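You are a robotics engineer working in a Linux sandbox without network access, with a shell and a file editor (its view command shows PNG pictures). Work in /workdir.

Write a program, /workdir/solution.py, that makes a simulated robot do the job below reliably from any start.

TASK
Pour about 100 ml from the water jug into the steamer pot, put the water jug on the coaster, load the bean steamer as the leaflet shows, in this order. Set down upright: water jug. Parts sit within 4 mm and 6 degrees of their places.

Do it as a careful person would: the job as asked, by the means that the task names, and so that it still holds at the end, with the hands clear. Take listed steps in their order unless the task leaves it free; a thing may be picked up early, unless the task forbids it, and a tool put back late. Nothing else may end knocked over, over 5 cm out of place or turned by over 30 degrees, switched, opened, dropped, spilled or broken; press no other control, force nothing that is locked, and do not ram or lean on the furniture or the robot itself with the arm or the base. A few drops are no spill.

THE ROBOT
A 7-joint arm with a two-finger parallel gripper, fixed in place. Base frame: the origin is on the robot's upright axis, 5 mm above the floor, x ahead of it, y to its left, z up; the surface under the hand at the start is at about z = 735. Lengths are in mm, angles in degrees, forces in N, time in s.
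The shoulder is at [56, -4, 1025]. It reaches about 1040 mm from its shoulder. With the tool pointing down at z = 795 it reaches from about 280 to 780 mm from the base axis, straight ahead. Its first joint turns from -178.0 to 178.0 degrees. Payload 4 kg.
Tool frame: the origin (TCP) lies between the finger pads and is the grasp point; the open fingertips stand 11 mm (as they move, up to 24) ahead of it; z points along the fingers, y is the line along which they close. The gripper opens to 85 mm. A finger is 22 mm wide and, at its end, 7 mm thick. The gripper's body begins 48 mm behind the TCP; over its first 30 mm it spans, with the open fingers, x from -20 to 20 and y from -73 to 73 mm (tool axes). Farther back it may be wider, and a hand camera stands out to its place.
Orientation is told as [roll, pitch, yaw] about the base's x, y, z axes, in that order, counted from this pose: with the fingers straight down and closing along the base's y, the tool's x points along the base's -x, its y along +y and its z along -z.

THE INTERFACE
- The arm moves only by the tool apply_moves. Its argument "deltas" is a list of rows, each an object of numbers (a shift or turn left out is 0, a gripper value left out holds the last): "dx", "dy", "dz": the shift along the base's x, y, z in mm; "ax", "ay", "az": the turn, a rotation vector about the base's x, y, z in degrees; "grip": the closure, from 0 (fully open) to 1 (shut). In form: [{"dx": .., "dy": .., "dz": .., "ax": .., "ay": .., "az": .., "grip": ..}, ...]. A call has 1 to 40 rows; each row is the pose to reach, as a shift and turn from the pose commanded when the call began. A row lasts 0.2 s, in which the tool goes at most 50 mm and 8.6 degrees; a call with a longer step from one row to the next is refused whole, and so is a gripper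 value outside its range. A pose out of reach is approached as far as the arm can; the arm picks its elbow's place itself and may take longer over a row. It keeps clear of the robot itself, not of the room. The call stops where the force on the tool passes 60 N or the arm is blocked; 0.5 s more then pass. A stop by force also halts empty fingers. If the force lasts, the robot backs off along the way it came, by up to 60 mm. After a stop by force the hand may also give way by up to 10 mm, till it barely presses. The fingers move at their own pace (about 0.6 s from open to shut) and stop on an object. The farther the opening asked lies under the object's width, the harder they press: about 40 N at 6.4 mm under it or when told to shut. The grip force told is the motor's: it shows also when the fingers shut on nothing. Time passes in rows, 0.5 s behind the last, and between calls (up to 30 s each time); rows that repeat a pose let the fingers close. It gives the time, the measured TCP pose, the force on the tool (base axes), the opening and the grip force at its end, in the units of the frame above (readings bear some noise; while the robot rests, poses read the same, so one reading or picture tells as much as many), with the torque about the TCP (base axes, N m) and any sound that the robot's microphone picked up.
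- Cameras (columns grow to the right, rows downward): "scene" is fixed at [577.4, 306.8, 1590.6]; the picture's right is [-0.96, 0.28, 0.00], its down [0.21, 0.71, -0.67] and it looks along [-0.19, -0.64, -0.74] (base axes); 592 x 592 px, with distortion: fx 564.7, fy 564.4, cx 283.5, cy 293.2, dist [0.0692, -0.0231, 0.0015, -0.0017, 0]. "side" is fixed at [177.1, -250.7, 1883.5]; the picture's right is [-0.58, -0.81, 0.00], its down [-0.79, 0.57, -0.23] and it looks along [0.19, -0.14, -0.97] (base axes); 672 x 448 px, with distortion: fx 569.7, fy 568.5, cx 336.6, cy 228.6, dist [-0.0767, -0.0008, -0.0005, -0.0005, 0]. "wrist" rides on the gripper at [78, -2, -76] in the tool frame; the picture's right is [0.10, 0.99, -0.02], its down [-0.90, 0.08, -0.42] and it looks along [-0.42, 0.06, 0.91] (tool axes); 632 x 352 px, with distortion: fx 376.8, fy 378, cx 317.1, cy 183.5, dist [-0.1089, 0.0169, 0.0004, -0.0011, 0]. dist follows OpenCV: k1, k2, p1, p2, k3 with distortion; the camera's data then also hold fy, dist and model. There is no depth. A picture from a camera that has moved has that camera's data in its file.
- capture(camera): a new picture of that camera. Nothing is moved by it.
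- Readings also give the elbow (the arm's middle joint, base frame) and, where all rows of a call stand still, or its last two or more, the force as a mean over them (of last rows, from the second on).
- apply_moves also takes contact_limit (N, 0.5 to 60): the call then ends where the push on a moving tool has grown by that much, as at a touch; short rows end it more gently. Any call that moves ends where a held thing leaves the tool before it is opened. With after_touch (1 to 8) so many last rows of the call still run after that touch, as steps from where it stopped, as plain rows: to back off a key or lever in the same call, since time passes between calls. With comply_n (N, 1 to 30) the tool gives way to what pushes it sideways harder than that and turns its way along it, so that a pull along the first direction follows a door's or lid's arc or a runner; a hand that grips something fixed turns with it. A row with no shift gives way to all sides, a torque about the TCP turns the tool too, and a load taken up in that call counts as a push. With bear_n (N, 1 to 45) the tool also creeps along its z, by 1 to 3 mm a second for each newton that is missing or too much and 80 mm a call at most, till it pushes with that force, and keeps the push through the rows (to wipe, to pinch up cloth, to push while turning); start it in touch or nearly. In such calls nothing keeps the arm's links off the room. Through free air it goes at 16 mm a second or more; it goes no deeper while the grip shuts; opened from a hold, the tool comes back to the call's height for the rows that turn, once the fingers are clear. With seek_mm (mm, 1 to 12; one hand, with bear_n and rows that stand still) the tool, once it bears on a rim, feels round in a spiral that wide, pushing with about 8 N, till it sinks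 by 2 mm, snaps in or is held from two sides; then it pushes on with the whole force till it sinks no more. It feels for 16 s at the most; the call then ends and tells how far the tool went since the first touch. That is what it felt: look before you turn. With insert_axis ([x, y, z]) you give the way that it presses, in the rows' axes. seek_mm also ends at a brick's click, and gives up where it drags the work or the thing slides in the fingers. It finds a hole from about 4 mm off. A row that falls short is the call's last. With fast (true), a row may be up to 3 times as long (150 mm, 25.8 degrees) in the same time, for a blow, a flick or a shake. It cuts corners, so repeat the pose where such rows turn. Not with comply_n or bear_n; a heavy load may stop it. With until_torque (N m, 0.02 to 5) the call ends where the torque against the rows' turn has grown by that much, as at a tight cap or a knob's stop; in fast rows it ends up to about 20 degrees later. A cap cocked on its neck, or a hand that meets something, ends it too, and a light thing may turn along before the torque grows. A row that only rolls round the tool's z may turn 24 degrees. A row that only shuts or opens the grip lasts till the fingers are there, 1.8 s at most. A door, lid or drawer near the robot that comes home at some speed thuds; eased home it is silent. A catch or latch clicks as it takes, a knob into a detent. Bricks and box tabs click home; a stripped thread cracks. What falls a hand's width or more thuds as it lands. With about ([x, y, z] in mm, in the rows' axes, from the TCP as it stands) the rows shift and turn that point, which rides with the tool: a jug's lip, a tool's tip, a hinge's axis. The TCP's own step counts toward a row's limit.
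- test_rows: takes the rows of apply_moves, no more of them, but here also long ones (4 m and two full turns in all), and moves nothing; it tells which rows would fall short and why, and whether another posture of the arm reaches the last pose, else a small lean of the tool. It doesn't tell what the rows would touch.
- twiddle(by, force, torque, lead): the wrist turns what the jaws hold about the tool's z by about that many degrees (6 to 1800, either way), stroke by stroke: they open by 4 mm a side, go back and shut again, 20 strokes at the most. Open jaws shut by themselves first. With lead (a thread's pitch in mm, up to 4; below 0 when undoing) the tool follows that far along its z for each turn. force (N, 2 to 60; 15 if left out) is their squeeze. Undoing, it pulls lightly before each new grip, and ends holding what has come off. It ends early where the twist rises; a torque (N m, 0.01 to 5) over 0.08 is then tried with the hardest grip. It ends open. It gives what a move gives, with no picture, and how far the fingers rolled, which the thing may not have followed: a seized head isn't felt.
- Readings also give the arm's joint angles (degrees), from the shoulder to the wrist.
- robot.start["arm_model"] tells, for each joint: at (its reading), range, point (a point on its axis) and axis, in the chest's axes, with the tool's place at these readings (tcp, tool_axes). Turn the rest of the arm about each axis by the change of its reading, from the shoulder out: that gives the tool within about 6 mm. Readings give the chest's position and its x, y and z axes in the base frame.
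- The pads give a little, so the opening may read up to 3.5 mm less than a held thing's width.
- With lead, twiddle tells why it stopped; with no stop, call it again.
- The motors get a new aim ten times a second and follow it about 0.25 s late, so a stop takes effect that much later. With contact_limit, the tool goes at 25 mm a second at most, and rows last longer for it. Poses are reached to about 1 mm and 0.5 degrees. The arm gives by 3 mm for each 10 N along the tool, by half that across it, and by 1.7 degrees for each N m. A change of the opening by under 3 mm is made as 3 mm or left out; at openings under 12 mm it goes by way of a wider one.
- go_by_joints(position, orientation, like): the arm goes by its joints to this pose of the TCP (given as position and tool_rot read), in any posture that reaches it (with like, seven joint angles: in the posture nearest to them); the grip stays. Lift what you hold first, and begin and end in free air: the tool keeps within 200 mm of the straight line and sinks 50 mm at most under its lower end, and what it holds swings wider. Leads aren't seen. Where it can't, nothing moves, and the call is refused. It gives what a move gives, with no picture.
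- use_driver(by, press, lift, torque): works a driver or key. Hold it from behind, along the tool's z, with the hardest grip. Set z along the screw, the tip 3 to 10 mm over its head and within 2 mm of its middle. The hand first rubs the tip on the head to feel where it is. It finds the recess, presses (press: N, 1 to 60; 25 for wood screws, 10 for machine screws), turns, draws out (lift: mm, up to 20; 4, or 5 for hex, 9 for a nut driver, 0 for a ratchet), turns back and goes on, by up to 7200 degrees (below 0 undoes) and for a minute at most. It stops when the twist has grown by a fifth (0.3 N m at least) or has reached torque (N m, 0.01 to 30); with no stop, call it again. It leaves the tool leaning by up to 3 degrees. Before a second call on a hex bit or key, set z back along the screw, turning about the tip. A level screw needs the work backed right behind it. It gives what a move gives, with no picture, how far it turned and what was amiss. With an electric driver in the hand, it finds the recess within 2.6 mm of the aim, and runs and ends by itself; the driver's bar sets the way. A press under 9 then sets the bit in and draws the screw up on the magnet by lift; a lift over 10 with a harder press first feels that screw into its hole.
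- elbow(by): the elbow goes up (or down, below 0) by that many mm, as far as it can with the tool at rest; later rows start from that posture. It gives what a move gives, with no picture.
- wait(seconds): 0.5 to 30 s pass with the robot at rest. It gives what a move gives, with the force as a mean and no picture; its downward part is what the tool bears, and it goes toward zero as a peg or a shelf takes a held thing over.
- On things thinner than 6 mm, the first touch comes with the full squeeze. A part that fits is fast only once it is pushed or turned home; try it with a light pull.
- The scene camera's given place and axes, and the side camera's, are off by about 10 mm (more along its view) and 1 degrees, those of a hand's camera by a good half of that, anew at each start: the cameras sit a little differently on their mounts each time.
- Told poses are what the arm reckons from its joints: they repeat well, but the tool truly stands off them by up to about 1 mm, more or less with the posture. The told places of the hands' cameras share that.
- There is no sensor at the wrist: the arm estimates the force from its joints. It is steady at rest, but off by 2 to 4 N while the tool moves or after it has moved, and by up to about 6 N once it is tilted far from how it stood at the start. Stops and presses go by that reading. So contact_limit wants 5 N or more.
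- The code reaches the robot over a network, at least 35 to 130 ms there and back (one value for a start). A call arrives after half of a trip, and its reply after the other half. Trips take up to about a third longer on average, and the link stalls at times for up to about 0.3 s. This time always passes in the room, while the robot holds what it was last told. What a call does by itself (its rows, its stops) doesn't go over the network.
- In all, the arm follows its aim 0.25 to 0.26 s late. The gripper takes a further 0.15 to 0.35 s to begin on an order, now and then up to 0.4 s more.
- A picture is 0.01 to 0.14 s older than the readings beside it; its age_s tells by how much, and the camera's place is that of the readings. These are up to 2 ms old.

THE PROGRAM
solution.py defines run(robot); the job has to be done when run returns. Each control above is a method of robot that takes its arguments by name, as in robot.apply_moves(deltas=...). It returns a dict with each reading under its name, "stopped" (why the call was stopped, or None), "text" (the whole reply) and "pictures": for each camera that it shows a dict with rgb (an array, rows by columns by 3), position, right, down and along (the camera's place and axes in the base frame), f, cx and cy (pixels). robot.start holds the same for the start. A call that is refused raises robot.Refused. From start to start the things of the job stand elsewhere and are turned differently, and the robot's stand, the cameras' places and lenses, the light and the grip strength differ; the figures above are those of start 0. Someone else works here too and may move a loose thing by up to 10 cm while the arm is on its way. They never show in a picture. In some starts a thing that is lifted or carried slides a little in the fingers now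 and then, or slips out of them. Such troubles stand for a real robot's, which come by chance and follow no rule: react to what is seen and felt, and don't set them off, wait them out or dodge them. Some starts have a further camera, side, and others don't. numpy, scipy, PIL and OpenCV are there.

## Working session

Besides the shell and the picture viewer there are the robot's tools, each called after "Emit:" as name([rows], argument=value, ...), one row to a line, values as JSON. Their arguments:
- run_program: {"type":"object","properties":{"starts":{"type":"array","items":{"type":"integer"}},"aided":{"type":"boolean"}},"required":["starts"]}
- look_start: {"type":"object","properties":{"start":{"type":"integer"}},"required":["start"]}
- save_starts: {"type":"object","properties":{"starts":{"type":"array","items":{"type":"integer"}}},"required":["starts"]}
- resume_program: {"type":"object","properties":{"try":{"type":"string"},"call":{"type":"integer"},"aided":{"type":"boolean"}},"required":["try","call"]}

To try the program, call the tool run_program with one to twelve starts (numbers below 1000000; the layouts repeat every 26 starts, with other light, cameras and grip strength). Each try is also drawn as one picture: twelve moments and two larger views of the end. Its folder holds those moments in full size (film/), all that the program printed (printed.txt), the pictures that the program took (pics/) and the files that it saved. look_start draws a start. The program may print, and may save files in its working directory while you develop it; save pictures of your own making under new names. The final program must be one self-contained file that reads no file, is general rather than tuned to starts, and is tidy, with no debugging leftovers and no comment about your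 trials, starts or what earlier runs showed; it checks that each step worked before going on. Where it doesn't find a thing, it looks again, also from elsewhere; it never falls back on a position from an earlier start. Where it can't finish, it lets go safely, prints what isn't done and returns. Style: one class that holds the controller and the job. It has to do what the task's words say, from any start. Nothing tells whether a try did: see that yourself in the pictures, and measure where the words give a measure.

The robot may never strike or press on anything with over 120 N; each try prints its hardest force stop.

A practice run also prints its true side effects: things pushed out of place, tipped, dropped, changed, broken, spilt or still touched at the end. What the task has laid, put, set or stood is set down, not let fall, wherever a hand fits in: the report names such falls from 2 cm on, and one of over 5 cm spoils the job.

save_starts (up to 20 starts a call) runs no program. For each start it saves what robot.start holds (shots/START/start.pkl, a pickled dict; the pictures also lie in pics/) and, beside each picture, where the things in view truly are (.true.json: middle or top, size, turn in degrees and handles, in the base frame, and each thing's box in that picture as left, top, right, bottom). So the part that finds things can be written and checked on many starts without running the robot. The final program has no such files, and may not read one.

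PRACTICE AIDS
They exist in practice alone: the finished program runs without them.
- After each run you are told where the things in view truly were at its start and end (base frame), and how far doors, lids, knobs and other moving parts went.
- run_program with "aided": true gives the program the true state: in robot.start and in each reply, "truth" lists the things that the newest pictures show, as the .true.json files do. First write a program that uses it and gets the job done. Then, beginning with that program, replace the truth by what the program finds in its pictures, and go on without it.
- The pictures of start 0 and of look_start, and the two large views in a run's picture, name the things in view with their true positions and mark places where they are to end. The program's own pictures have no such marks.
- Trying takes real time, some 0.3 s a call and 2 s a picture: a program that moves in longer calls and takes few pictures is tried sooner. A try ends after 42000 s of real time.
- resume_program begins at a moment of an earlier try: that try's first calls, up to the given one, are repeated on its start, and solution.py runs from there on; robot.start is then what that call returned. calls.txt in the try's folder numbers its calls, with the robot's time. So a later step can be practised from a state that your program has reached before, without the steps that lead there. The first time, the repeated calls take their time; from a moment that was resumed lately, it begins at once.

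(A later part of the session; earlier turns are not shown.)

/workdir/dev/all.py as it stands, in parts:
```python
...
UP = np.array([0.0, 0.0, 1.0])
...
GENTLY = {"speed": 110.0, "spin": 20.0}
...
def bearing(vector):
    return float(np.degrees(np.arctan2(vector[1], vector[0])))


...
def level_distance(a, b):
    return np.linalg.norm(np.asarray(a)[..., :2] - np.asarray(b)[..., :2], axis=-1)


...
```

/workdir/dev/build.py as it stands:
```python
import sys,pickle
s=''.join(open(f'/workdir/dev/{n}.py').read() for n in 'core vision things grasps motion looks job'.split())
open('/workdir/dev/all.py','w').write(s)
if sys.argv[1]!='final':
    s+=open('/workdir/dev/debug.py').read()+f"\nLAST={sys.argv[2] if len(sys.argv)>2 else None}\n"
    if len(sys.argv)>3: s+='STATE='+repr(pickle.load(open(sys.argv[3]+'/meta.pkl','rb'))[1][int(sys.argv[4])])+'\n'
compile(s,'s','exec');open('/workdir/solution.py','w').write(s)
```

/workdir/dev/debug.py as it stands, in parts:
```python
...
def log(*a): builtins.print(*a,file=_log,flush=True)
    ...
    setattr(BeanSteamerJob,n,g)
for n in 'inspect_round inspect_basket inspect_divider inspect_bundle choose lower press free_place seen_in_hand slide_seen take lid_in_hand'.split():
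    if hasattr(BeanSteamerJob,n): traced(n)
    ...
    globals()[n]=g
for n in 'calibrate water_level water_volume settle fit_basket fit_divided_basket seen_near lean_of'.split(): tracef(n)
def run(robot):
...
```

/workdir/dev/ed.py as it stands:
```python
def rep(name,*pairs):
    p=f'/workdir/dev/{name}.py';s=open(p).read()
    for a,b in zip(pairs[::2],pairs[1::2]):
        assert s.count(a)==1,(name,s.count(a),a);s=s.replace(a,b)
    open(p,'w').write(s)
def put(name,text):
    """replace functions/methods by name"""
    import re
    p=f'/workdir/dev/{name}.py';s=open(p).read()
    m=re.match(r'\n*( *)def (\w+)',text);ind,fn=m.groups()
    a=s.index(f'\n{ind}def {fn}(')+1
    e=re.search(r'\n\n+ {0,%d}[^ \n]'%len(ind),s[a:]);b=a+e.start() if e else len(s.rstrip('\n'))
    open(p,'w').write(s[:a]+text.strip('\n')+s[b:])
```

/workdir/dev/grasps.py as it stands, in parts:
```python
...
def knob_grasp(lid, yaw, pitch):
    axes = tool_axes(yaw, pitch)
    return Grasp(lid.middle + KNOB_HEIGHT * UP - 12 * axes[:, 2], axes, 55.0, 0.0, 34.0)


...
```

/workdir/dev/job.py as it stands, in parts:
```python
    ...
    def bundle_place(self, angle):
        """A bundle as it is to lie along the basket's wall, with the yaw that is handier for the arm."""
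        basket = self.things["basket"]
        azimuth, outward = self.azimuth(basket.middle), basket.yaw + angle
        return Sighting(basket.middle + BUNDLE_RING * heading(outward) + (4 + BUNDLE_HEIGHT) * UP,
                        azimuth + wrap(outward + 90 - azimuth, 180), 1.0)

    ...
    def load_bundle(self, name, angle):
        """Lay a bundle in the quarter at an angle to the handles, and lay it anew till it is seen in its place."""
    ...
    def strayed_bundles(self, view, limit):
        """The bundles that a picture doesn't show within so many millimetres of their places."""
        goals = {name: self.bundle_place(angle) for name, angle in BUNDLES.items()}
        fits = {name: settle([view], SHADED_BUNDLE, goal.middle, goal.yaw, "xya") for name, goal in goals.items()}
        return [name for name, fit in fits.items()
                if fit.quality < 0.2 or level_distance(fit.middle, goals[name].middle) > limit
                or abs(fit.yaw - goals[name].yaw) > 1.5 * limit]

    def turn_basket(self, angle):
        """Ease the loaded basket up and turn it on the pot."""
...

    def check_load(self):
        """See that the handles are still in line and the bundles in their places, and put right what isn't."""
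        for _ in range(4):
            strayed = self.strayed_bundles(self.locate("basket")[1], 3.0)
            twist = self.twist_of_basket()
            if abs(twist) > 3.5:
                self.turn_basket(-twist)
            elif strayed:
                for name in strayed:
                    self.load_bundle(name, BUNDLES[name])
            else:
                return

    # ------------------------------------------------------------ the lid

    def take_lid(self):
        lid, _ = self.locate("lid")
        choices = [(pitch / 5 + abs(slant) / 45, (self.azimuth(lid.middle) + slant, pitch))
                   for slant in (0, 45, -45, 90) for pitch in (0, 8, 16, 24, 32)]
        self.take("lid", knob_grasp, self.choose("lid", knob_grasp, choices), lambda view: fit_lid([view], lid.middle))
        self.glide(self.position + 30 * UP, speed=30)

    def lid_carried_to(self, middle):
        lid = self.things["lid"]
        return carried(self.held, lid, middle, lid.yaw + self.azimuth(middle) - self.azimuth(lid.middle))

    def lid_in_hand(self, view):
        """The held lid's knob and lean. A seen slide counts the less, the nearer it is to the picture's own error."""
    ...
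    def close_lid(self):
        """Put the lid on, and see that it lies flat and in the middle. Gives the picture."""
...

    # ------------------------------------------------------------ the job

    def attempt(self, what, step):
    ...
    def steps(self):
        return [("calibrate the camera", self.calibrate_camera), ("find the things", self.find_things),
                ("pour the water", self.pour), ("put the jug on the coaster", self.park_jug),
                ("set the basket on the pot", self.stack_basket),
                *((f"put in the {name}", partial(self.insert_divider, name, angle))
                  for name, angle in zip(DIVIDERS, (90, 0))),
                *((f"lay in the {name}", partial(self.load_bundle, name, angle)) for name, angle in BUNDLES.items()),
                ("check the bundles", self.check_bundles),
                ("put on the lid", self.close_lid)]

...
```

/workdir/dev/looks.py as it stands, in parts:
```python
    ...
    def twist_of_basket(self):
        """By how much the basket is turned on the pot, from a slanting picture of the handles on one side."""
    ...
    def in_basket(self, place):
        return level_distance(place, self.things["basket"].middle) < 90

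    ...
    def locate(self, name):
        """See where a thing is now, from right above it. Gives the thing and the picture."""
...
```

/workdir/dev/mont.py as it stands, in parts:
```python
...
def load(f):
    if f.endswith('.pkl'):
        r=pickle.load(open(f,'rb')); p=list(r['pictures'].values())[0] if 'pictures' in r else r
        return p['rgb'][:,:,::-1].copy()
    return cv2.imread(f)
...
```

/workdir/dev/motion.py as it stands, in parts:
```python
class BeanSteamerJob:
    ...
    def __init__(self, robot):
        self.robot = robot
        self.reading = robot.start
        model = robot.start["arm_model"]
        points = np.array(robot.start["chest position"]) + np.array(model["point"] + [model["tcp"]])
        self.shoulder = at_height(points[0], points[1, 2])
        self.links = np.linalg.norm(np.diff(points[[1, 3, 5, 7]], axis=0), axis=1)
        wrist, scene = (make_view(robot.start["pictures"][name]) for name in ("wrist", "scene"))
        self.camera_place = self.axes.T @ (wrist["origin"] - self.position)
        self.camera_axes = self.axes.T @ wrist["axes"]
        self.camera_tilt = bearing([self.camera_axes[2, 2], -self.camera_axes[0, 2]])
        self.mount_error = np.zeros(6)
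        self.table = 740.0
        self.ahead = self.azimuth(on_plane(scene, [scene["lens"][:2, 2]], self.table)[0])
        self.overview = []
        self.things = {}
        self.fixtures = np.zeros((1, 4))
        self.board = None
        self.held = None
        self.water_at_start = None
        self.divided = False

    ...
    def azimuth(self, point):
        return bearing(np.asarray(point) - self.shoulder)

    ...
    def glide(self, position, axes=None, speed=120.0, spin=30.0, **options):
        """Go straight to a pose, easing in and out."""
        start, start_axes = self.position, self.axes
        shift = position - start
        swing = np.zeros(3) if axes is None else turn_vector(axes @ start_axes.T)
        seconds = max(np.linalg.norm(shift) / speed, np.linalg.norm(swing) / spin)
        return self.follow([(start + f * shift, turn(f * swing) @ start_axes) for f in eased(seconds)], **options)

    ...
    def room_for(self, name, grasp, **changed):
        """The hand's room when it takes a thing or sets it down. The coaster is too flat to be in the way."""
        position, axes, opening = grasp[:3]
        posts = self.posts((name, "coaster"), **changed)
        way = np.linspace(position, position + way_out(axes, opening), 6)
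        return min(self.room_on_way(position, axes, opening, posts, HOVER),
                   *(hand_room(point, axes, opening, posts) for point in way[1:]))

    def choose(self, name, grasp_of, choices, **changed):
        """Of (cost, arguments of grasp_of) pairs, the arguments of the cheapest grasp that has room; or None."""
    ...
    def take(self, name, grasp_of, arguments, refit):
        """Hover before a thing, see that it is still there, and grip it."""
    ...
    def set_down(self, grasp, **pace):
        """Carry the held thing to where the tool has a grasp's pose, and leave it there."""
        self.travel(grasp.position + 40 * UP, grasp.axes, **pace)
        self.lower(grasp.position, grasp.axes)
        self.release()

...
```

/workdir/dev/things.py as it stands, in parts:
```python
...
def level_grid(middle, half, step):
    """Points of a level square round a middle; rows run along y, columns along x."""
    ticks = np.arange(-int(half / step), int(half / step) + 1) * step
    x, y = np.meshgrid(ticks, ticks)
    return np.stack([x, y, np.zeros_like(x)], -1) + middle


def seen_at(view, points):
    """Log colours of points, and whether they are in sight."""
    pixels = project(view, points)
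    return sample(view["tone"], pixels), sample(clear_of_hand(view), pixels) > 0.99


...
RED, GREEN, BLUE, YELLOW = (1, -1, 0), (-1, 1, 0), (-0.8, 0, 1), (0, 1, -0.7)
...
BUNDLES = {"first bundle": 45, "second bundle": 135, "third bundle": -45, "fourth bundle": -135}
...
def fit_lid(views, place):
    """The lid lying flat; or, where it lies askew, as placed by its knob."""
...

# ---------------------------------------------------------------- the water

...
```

```bash
cd /workdir && cat > tmp/e.py <<'E'
exec(open('dev/ed.py').read())
rep('things','''# ---------------------------------------------------------------- the water''','''def band_shift(before, after, middle):
    """How far the orange band of the bundle at a place has moved from one view to another."""
    patch, scene = (np.float32(seen_at(view, level_grid(middle + 8 * UP, half, 0.5))[0] @ RED)
                    for view, half in ((before, 16), (after, 28)))
    corner = cv2.minMaxLoc(cv2.matchTemplate(scene, patch, cv2.TM_CCOEFF_NORMED))[3]
    return np.linalg.norm(0.5 * np.array(corner) - 12)


# ---------------------------------------------------------------- the water''')
rep('motion','''        self.board = None
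''','''        self.board = None
        self.lid_rest = None
''')
put('job','''    def check_load(self):
        """See that the handles are in line and the bundles in place, and put right what isn't. Gives the picture."""
        for limit in (2.8, 3.0, 3.5, 4.0):
            view = self.locate("basket")[1]
            strayed, twist = self.strayed_bundles(view, limit), self.twist_of_basket()
            if abs(twist) > 1.25 * limit:
                self.turn_basket(-twist)
            elif strayed:
                for name in strayed:
                    self.load_bundle(name, BUNDLES[name])
            else:
                return view
        raise RuntimeError("the load doesn't stay in its place")
''')
put('job','''    def take_lid(self):
        """Lift the lid by a grasp that can also lay it back where it was on the table."""
        lid, _ = self.locate("lid")
        if not self.in_basket(lid.middle):
            self.lid_rest = lid
        choices = [(pitch / 5 + abs(slant) / 45, (self.azimuth(lid.middle) + slant, pitch))
                   for slant in (0, 45, -45, 90) for pitch in (0, 8, 16, 24, 32)
                   if self.room_for("lid", knob_grasp(self.lid_rest, self.azimuth(self.lid_rest.middle) + slant,
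                                                      pitch)) > 2]
        self.take("lid", knob_grasp, self.choose("lid", knob_grasp, choices), lambda view: fit_lid([view], lid.middle))
        self.glide(self.position + 30 * UP, speed=30)
''')
rep('job','''    # ------------------------------------------------------------ the job
''','''    def open_lid(self):
        if level_distance(self.lid_rest.middle, self.things["basket"].middle) < 175:
            raise RuntimeError("there is no free place for the lid")
        self.take_lid()
        self.set_down(self.lid_carried_to(self.lid_rest.middle), **GENTLY)
        self.things["lid"] = self.lid_rest

    def cover_load(self):
        """Put the lid on the checked load. If a bundle is then seen to have moved, take it off and begin again."""
        for limit in (2.2, 2.6, 4.0):
            if self.in_basket(self.things["lid"].middle):
                self.open_lid()
            before, after = self.check_load(), self.close_lid()
            if all(band_shift(before, after, self.bundle_place(angle).middle) < limit for angle in BUNDLES.values()):
                return
        raise RuntimeError("the bundles move when the lid goes on")

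    # ------------------------------------------------------------ the job
''','''                ("check the bundles", self.check_bundles),
                ("put on the lid", self.close_lid)]''','''                ("put on the lid", self.cover_load)]''')
rep('debug',"slide_seen take lid_in_hand'","slide_seen take lid_in_hand twist_of_basket strayed_bundles'","seen_near lean_of'","seen_near lean_of band_shift search'")
E
python3 tmp/e.py
cat > tmp/b.txt <<'E'
self.camera_tilt = bearing([self.camera_axes[2, 2], -self.camera_axes[0, 2]]); self.lid_rest=None
def tw():
    P=[t for t in self.robot.truth if 'pot' in t['name'] or 'basket' in t['name']]; log('  = TRUE',[(t['name'],t['centre'],t['yaw']) for t in P])
self.cover_load(); tw()
self.cover_load(); tw()
E
cat dev/exp.py; grep "=====" runs/024_start109/log.txt | tail -3; python3 dev/exp.py runs/024_start109 11 tmp/b.txt
```

```text
# usage: exp.py RUN STEP bodyfile : dev build whose only step is the given body (self = job)
import sys,subprocess
subprocess.run(['python3','/workdir/dev/build.py','dev','None',sys.argv[1],sys.argv[2]],check=True)
body=open(sys.argv[3]).read()
open('/workdir/solution.py','a').write('\ndef T(s,n): return [(t["centre"],t["yaw"],t["tilt"],t["foot_top_z"]) for t in s.robot.truth if n in t["name"]]\ndef _exp(self):\n'+''.join('    '+l+'\n' for l in body.splitlines())+'BeanSteamerJob.run=_exp\n')
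===== 10 lay in the fourth bundle call 409
===== 11 check the bundles call 458
===== 12 put on the lid call 570
```

```bash
cd /workdir && python3 dev/exp.py runs/024_start109 12 tmp/b.txt && awk '/===== 7/,/===== 12/' runs/024_start109/log.txt | grep -E "=====|inspect_bundle (first|second|third|fourth)|PRINT|= lower|check_bundles settle|SLID" | dev/f 150
```

```text
===== 7 lay in the first bundle call 252
 = inspect_bundle first bundle (<[ 152.3 -647.1 746.1] 142.8 q0.68>, view) err [ 0.3 -0.1 2.1] 0.8 tilt 0
 = lower 3.74 
 = inspect_bundle first bundle (<[ 537.2 -294.7 746.1] 13.1 q0.66>, view) err [0.2 0.3 2.1] 0.1 tilt 0
 = lower -0.13 
 = inspect_bundle first bundle (<[ 384.9 -479.3 807.4] 112.7 q0.61>, view) err [-0.1 0.7 -0.6] 1.7 tilt 0
 = lower -0.27 
 = inspect_bundle first bundle (<[ 382.5 -482.2 807.4] 124.1 q0.43>, view) err [-2.5 -1.2 -0.6] 12.1 tilt 0
 = INHAND SLID first bundle [-0.1 3.5 1.1] tilt 5
 = lower 0.37 
 = inspect_bundle first bundle (<[ 384.6 -481.3 807.4] 108.9 q0.60>, view) err [ 0.6 -0.3 -0.6] 0.9 tilt 0
===== 8 lay in the second bundle call 352
 = inspect_bundle second bundle (<[ 48. -608.9 746.1] 79.5 q0.67>, view) err [1. 0.1 2.1] 0.5 tilt 0
 = lower 1.12 
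 = inspect_bundle second bundle (<[ 447.5 -508.3 807.4] 22.2 q0.60>, view) err [-0.5 0.7 -0.6] 0.2 tilt 0
===== 9 lay in the third bundle call 380
 = inspect_bundle third bundle (<[ -13.4 -713.4 746.1] 74.1 q0.67>, view) err [-0.4 -0.4 2.1] 0.1 tilt 0
 = lower 0.82 
 = inspect_bundle third bundle (<[ 411.1 -417.4 807.4] 21.3 q0.57>, view) err [ 0.1 0.6 -0.6] -0.7 tilt 0
===== 10 lay in the fourth bundle call 409
 = inspect_bundle fourth bundle (<[ 343.5 -797.6 746.1] 146.3 q0.68>, view) err [0.5 0.4 2.1] 0.3 tilt 0
 = lower 1.44 
 = inspect_bundle fourth bundle (<[ 537.9 -292.7 746.1] 5.4 q0.66>, view) err [-0.1 0.3 2.1] 0.4 tilt 0
 = lower -0.10 
 = inspect_bundle fourth bundle (<[ 478.2 -450.1 807.4] 106.2 q0.57>, view) err [ 0.2 -0.1 -0.6] 1.2 tilt 0
===== 11 check the bundles call 458
 = check_bundles settle <[ 387.6 -472.7 807.4] -76.8 q0.42> moved [3.5 2.4 0. ] -1.5
 = inspect_bundle first bundle (<[ 379.9 -475.1 807.4] 105.0 q0.59>, view) err [ 0.9 -0.1 -0.6] 0.0 tilt 0
 = lower 0.03 
 = inspect_bundle first bundle (<[ 387.3 -474.8 807.4] 105.9 q0.60>, view) err [ 0.3 0.2 -0.6] 0.9 tilt 0
 = lower -0.19 
 = inspect_bundle first bundle (<[ 386.1 -475.1 807.4] 105.9 q0.60>, view) err [ 1.1 -0.1 -0.6] 0.9 tilt 0
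 = check_bundles settle <[ 441.6 -509.5 807.4] 14.2 q0.58> moved [-3.6 0.9 0. ] -0.6
 = inspect_bundle second bundle (<[ 441.8 -509.5 807.4] 14.2 q0.60>, view) err [-0.2 0.5 -0.6] 0.2 tilt 0
 = lower -0.15 
 = inspect_bundle second bundle (<[ 444.1 -508.5 807.4] 15.8 q0.60>, view) err [ 0.1 0.5 -0.6] 0.8 tilt 0
 = check_bundles settle <[ 414.3 -412.4 807.4] 14.2 q0.49> moved [-3.9 2.6 0. ] -1.5
 = inspect_bundle third bundle (<[ 413.4 -413.3 807.4] 15.3 q0.55>, view) err [ 0.4 -0.3 -0.6] -0.7 tilt 0
 = lower 1.32 
 = inspect_bundle third bundle (<[ 418.9 -415.7 807.4] 14.7 q0.56>, view) err [-0.1 0.3 -0.6] -1.3 tilt 0
 = check_bundles settle <[ 478.4 -449.8 807.4] -73.8 q0.56> moved [-0.6 -0.6 0. ] 0.6
===== 12 put on the lid call 570
```

Emit:
resume_program(try="024_start109", call=570, aided=true)

```text
start 109: the program crashed; ended at 1220 s after 98 calls; force stops 0; side effects: none; picture: runs/027_start109/film.png
truly, at the start (base frame, mm): water jug middle [207.0, -800.0, 780.0], turned -165.0 degrees; steamer pot middle [427.0, -464.0, 768.0], turned -114.0 degrees; coaster middle [106.0, -687.0, 736.0], turned -141.0 degrees; steamer basket middle [545.0, -301.0, 763.0], turned -126.0 degrees; steamer lid middle [700.0, -169.0, 761.0], turned -121.0 degrees; steamer divider middle [262.0, -607.0, 761.0], turned -41.0 degrees; steamer divider middle [227.0, -630.0, 761.0], turned 123.0 degrees; green bean bundle middle [47.0, -609.0, 744.0], turned 79.0 degrees; green bean bundle middle [-13.0, -713.0, 744.0], turned -106.0 degrees; green bean bundle middle [343.0, -798.0, 744.0], turned 146.0 degrees; green bean bundle middle [152.0, -647.0, 744.0], turned 142.0 degrees
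truly, at the end (base frame, mm): water jug middle [97.0, -689.0, 786.0], turned 174.0 degrees; steamer pot middle [431.0, -463.0, 768.0], turned -111.0 degrees; coaster middle [107.0, -688.0, 736.0], turned -142.0 degrees; steamer basket middle [431.0, -464.0, 823.0], turned -112.0 degrees; steamer lid middle [692.0, -166.0, 761.0], turned -117.0 degrees; steamer divider middle [430.0, -464.0, 817.0], turned -112.0 degrees; steamer divider middle [430.0, -464.0, 817.0], turned 158.0 degrees; green bean bundle middle [450.0, -508.0, 808.0], turned -157.0 degrees; green bean bundle middle [412.0, -419.0, 808.0], turned 23.0 degrees; green bean bundle middle [475.0, -444.0, 808.0], turned 114.0 degrees; green bean bundle middle [387.0, -482.0, 808.0], turned 113.0 degrees; yellow t-shirt middle [789.0, 107.0, 755.0], its own corners (two of the hem, then the upper outer ends) [[841.0, 89.0, 736.0], [782.0, 106.0, 734.0], [808.0, 174.0, 734.0], [740.0, -6.0, 734.0]], the middle of its top edge [732.0, 114.0, 734.0], 22% lying open
Traceback (most recent call last):
  File "solution.py", line 1817, in run
    try: job.run()
         ~~~~~~~^^
  File "solution.py", line 1829, in _exp
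    self.cover_load(); tw()
    ~~~~~~~~~~~~~~~^^
  File "solution.py", line 1707, in cover_load
    before, after = self.check_load(), self.close_lid()
                                       ~~~~~~~~~~~~~~^^
  File "solution.py", line 1673, in close_lid
    self.take_lid()
    ~~~~~~~~~~~~~^^
  File "solution.py", line 1654, in take_lid
    self.glide(self.position + 30 * UP, speed=30)
    ~~~~~~~~~~^^^^^^^^^^^^^^^^^^^^^^^^^^^^^^^^^^^
  File "solution.py", line 839, in glide
    return self.follow([(start + f * shift, turn(f * swing) @ start_axes) for f in eased(seconds)], **options)
           ~~~~~~~~~~~^^^^^^^^^^^^^^^^^^^^^^^^^^^^^^^^^^^^^^^^^^^^^^^^^^^^^^^^^^^^^^^^^^^^^^^^^^^^^^^^^^^^^^^^
  File "solution.py", line 826, in follow
    self.check_hold()
    ~~~~~~~~~~~~~~~^^
  File "solution.py", line 945, in check_hold
    raise RuntimeError("it slipped out of the fingers")
RuntimeError: it slipped out of the fingers
```

```bash
cd /workdir && cat runs/027_start109/log.txt | dev/f 170 | grep -v -E "travel/|picture_from/set|inspect_bundle settle|strayed_bundles settle" | head -90
```

```text
#4 PIC1 cover_load/check_load/locate/inspect_basket/look/picture_from/snap
 = inspect_basket fit_divided_basket <[ 431.4 -462.5 792.1] 150.5 q0.62> 
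 = inspect_basket basket (<[ 431.4 -462.5 792.1] 150.5 q0.62>, view) err [ 0.4 0.5 -0.9] -0.5 tilt 0
 = strayed_bundles [] 
#9 PIC2 cover_load/check_load/twist_of_basket/picture_from/snap
 = twist_of_basket search <[ 429.6 -464. 838.1] 150.6 q0.62> 
 = twist_of_basket search <[ 430.8 -461.2 788.1] 159.9 q0.58> 
 = twist_of_basket -7.48 
 = choose basket (45, 90, 0) 
#10 take/set_opening t 1051.6 [309.8, -395.1, 928.3] [-0.1, 1.8, -29.3] F [-1.7, 0.3, -1.0] w 21.8 0.1 
#14 PIC3 cover_load/check_load/turn_basket/grip_basket/take/snap
#15 take/glide t 1060.6 [354.0, -484.2, 892.3] [0.0, 0.1, 105.7] F [-2.4, -1.2, -0.6] w 21.8 0.0 
#16 feel/glide t 1064.1 [354.3, -483.8, 847.2] [0.1, 0.1, 105.2] F [-1.6, -1.0, -0.1] w 21.8 0.0 
#17 take/set_opening t 1065.3 [354.2, -483.8, 847.1] [0.0, 0.0, 105.2] F [-1.8, -0.8, -0.4] w 4.1 19.1 
 = take basket None <[ 431.4 -462.5 792.1] 150.5 q0.62>err [ 0.4 0.5 -0.9] -0.5 tilt 0
#18 turn_basket/glide t 1067.0 [353.9, -483.5, 848.8] [0.3, 0.0, 105.2] F [-1.8, -0.3, -3.2] w 4.1 19.0 
#19 turn_basket/glide t 1070.0 [357.9, -493.8, 850.2] [-0.1, -0.2, 112.8] F [-2.6, 2.1, -3.6] w 4.1 19.0 
#20 feel/glide t 1072.0 [357.6, -493.8, 847.0] [-0.3, 0.0, 112.8] F [-2.6, 2.5, -1.0] w 4.1 18.8 
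 = lower -0.10 
#21 release/set_opening t 1073.3 [357.6, -493.7, 847.2] [-0.3, 0.0, 112.7] F [-2.2, 2.4, -0.1] w 21.8 0.0 
#22 withdraw/glide t 1076.1 [357.3, -493.6, 906.8] [-0.3, 0.1, 112.7] F [-0.8, 3.7, -1.5] w 21.8 0.1 
#28 PIC4 cover_load/check_load/locate/inspect_basket/look/picture_from/snap
 = inspect_basket fit_divided_basket <[ 431.5 -463. 792.1] 158.0 q0.63> 
 = inspect_basket basket (<[ 431.5 -463. 792.1] 158.0 q0.63>, view) err [ 0.5 -0. -0.9] -0.0 tilt 0
 = strayed_bundles [] 
#33 PIC5 cover_load/check_load/twist_of_basket/picture_from/snap
 = twist_of_basket search <[ 428.8 -465.1 838.1] 157.2 q0.65> 
 = twist_of_basket search <[ 433.5 -461.9 788.1] 160.4 q0.47> 
 = twist_of_basket -0.52 
#38 PIC6 cover_load/close_lid/take_lid/locate/inspect_round/look/picture_from/snap
 = inspect_round lid (<[ 700.2 -168.3 732.1] 0.0 q0.75>, view) err [ 0.2 0.7 -0.9] 31.0 tilt 0
 = choose lid (-14.72, 0) 
#39 take/set_opening t 1105.1 [672.0, -159.3, 911.2] [0.0, 29.6, 165.2] F [-1.5, 0.4, -0.9] w 54.8 0.1 
#43 PIC7 cover_load/close_lid/take_lid/take/snap
#44 take/glide t 1112.1 [699.3, -167.6, 835.8] [0.4, 0.1, 165.1] F [-0.7, 1.1, -0.8] w 54.8 0.2 
#45 feel/glide t 1115.5 [699.6, -168.8, 790.0] [-0.1, 0.0, 165.6] F [0.3, 2.3, 0.7] w 54.8 0.1 
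#46 take/set_opening t 1117.3 [699.6, -168.8, 790.2] [-0.1, 0.0, 165.6] F [0.3, 1.9, 1.0] w 35.5 21.7 
 = take lid None <[ 699.2 -168.2 732.1] 0.0 q0.72>err [-0.8 0.8 -0.9] 31.0 tilt 0
#47 take_lid/glide t 1119.3 [699.5, -169.0, 820.3] [-0.1, 0.0, 165.6] F [-1.0, 3.5, -3.8] w 35.5 21.7 
#51 PIC8 cover_load/close_lid/snap
 = INHAND lid [-1.2 -0.3 0.2] tilt 0
 = close_lid fit_divided_basket <[ 431.1 -461.7 792.1] 158.4 q0.41> 
 = lid_in_hand lean_of 1.50 
 = lid_in_hand ([ 430.5 -462.6 931.1], R[-0.3 -0.6 -0. ]) 
#52 close_lid/glide t 1130.4 [432.5, -463.5, 927.3] [-0.1, -0.5, 129.5] F [-0.9, -0.2, -2.7] w 35.5 21.2 
#53 feel/glide t 1135.0 [432.4, -464.6, 903.3] [-0.1, -0.5, 129.0] F [-0.5, -0.2, -2.4] w 35.5 21.7 STOP touch r20
 = lower 1.91 
#54 release/set_opening t 1136.3 [432.5, -464.7, 903.5] [-0.1, -0.5, 129.0] F [-0.6, -0.1, -0.5] w 54.8 0.1 
#55 withdraw/glide t 1139.2 [432.1, -464.8, 963.1] [-0.1, -0.5, 129.0] F [0.1, 0.4, -0.7] w 54.8 0.1 
#58 PIC9 cover_load/close_lid/locate/inspect_round/look/picture_from/snap
 = inspect_round lid (<[ 432.7 -464.5 844.1] 0.0 q0.73>, view) err [-0.3 0.5 -1.9] -23.0 tilt 0
 = close_lid lean_of 0.61 
 = TRUE [('steamer pot', [431.0, -463.0, 768.0], -111.0), ('steamer basket', [431.0, -463.0, 823.0], -112.0)]
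#60 PIC10 cover_load/open_lid/take_lid/locate/inspect_round/look/picture_from/snap
 = inspect_round lid (<[ 432.7 -464.4 844.1] 0.0 q0.72>, view) err [-0.3 0.6 -1.9] -23.0 tilt 0
 = choose lid (-51.25, 0) 
#61 take/set_opening t 1145.6 [415.5, -440.7, 1022.5] [0.1, 29.6, 128.7] F [-0.4, 0.9, -0.9] w 55.1 0.0 
#63 PIC11 cover_load/open_lid/take_lid/take/snap
#64 take/glide t 1150.0 [432.1, -464.5, 947.0] [0.0, 0.1, 128.6] F [-0.7, 0.8, -1.2] w 55.1 0.0 
#65 feel/glide t 1153.4 [432.1, -463.3, 902.6] [0.0, 0.1, 129.1] F [-1.7, 1.1, 0.3] w 55.1 0.1 
#66 take/set_opening t 1155.2 [432.1, -463.2, 902.5] [-0.1, 0.1, 129.1] F [-2.0, 2.0, 0.1] w 35.5 21.3 
 = take lid None <[ 431.8 -463.6 844.1] 0.0 q0.64>err [-1.2 1.4 -1.9] -23.0 tilt 0
#67 take_lid/glide t 1157.2 [431.2, -462.6, 932.9] [0.0, 0.1, 129.1] F [-1.5, 1.6, -4.5] w 35.5 21.7 
#71 feel/glide t 1171.8 [700.0, -168.0, 792.9] [-0.4, 0.2, 165.6] F [-2.2, 2.3, -1.3] w 35.5 22.0 STOP touch r25
 = lower 2.40 
#72 release/set_opening t 1173.0 [699.8, -167.9, 792.4] [-0.4, 0.2, 165.6] F [-1.4, 3.7, 0.4] w 54.8 0.1 
#73 withdraw/glide t 1175.8 [699.7, -168.8, 852.6] [-0.4, 0.2, 165.6] F [-2.4, 0.1, -0.5] w 54.8 0.0 
#78 PIC12 cover_load/check_load/locate/inspect_basket/look/picture_from/snap
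 = inspect_basket fit_divided_basket <[ 430.8 -463.8 792.1] 157.8 q0.61> 
 = inspect_basket basket (<[ 430.8 -463.8 792.1] 157.8 q0.61>, view) err [-0.2 0.2 -0.9] -0.2 tilt 0
 = strayed_bundles [] 
#83 PIC13 cover_load/check_load/twist_of_basket/picture_from/snap
 = twist_of_basket search <[ 429.5 -463.2 838.1] 159.1 q0.64> 
 = twist_of_basket search <[ 437.2 -449.3 788.1] 168.3 q0.53> 
 = twist_of_basket -0.23 
#88 PIC14 cover_load/close_lid/take_lid/locate/inspect_round/look/picture_from/snap
 = inspect_round lid (<[ 702.6 -167.7 732.1] 0.0 q0.75>, view) err [ 0.6 0.3 -0.9] 28.0 tilt 0
 = choose lid (-14.62, 0) 
#89 take/set_opening t 1205.3 [671.6, -158.9, 911.0] [0.0, 29.3, 165.2] F [-1.0, -1.6, 0.1] w 55.1 0.1 
#93 PIC15 cover_load/close_lid/take_lid/take/snap
#94 take/glide t 1212.4 [702.3, -167.0, 836.0] [0.0, 0.0, 165.5] F [0.2, 1.3, -0.6] w 55.1 0.0 
#95 feel/glide t 1215.8 [702.4, -167.0, 789.4] [0.0, -0.1, 165.0] F [-0.3, 0.3, -0.1] w 55.1 0.0 
#96 take/set_opening t 1217.6 [702.4, -167.2, 789.8] [0.1, 0.0, 165.0] F [-0.5, 0.3, -0.3] w 35.5 21.8 
 = take lid None <[ 702.1 -167.4 732.1] 0.0 q0.73>err [ 0.1 0.6 -0.9] 28.0 tilt 0
#97 take_lid/glide t 1219.6 [702.6, -167.4, 819.9] [0.1, 0.0, 165.0] F [-0.1, -1.4, -0.4] w 0.0 17.7 STOP stopped in row 7: the held thing left the tool; the commanded po
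```

```bash
cd /workdir && python3 dev/build.py dev && python3 -c "import ast;ast.parse(open('solution.py').read())"
```

```text
(no output)
```

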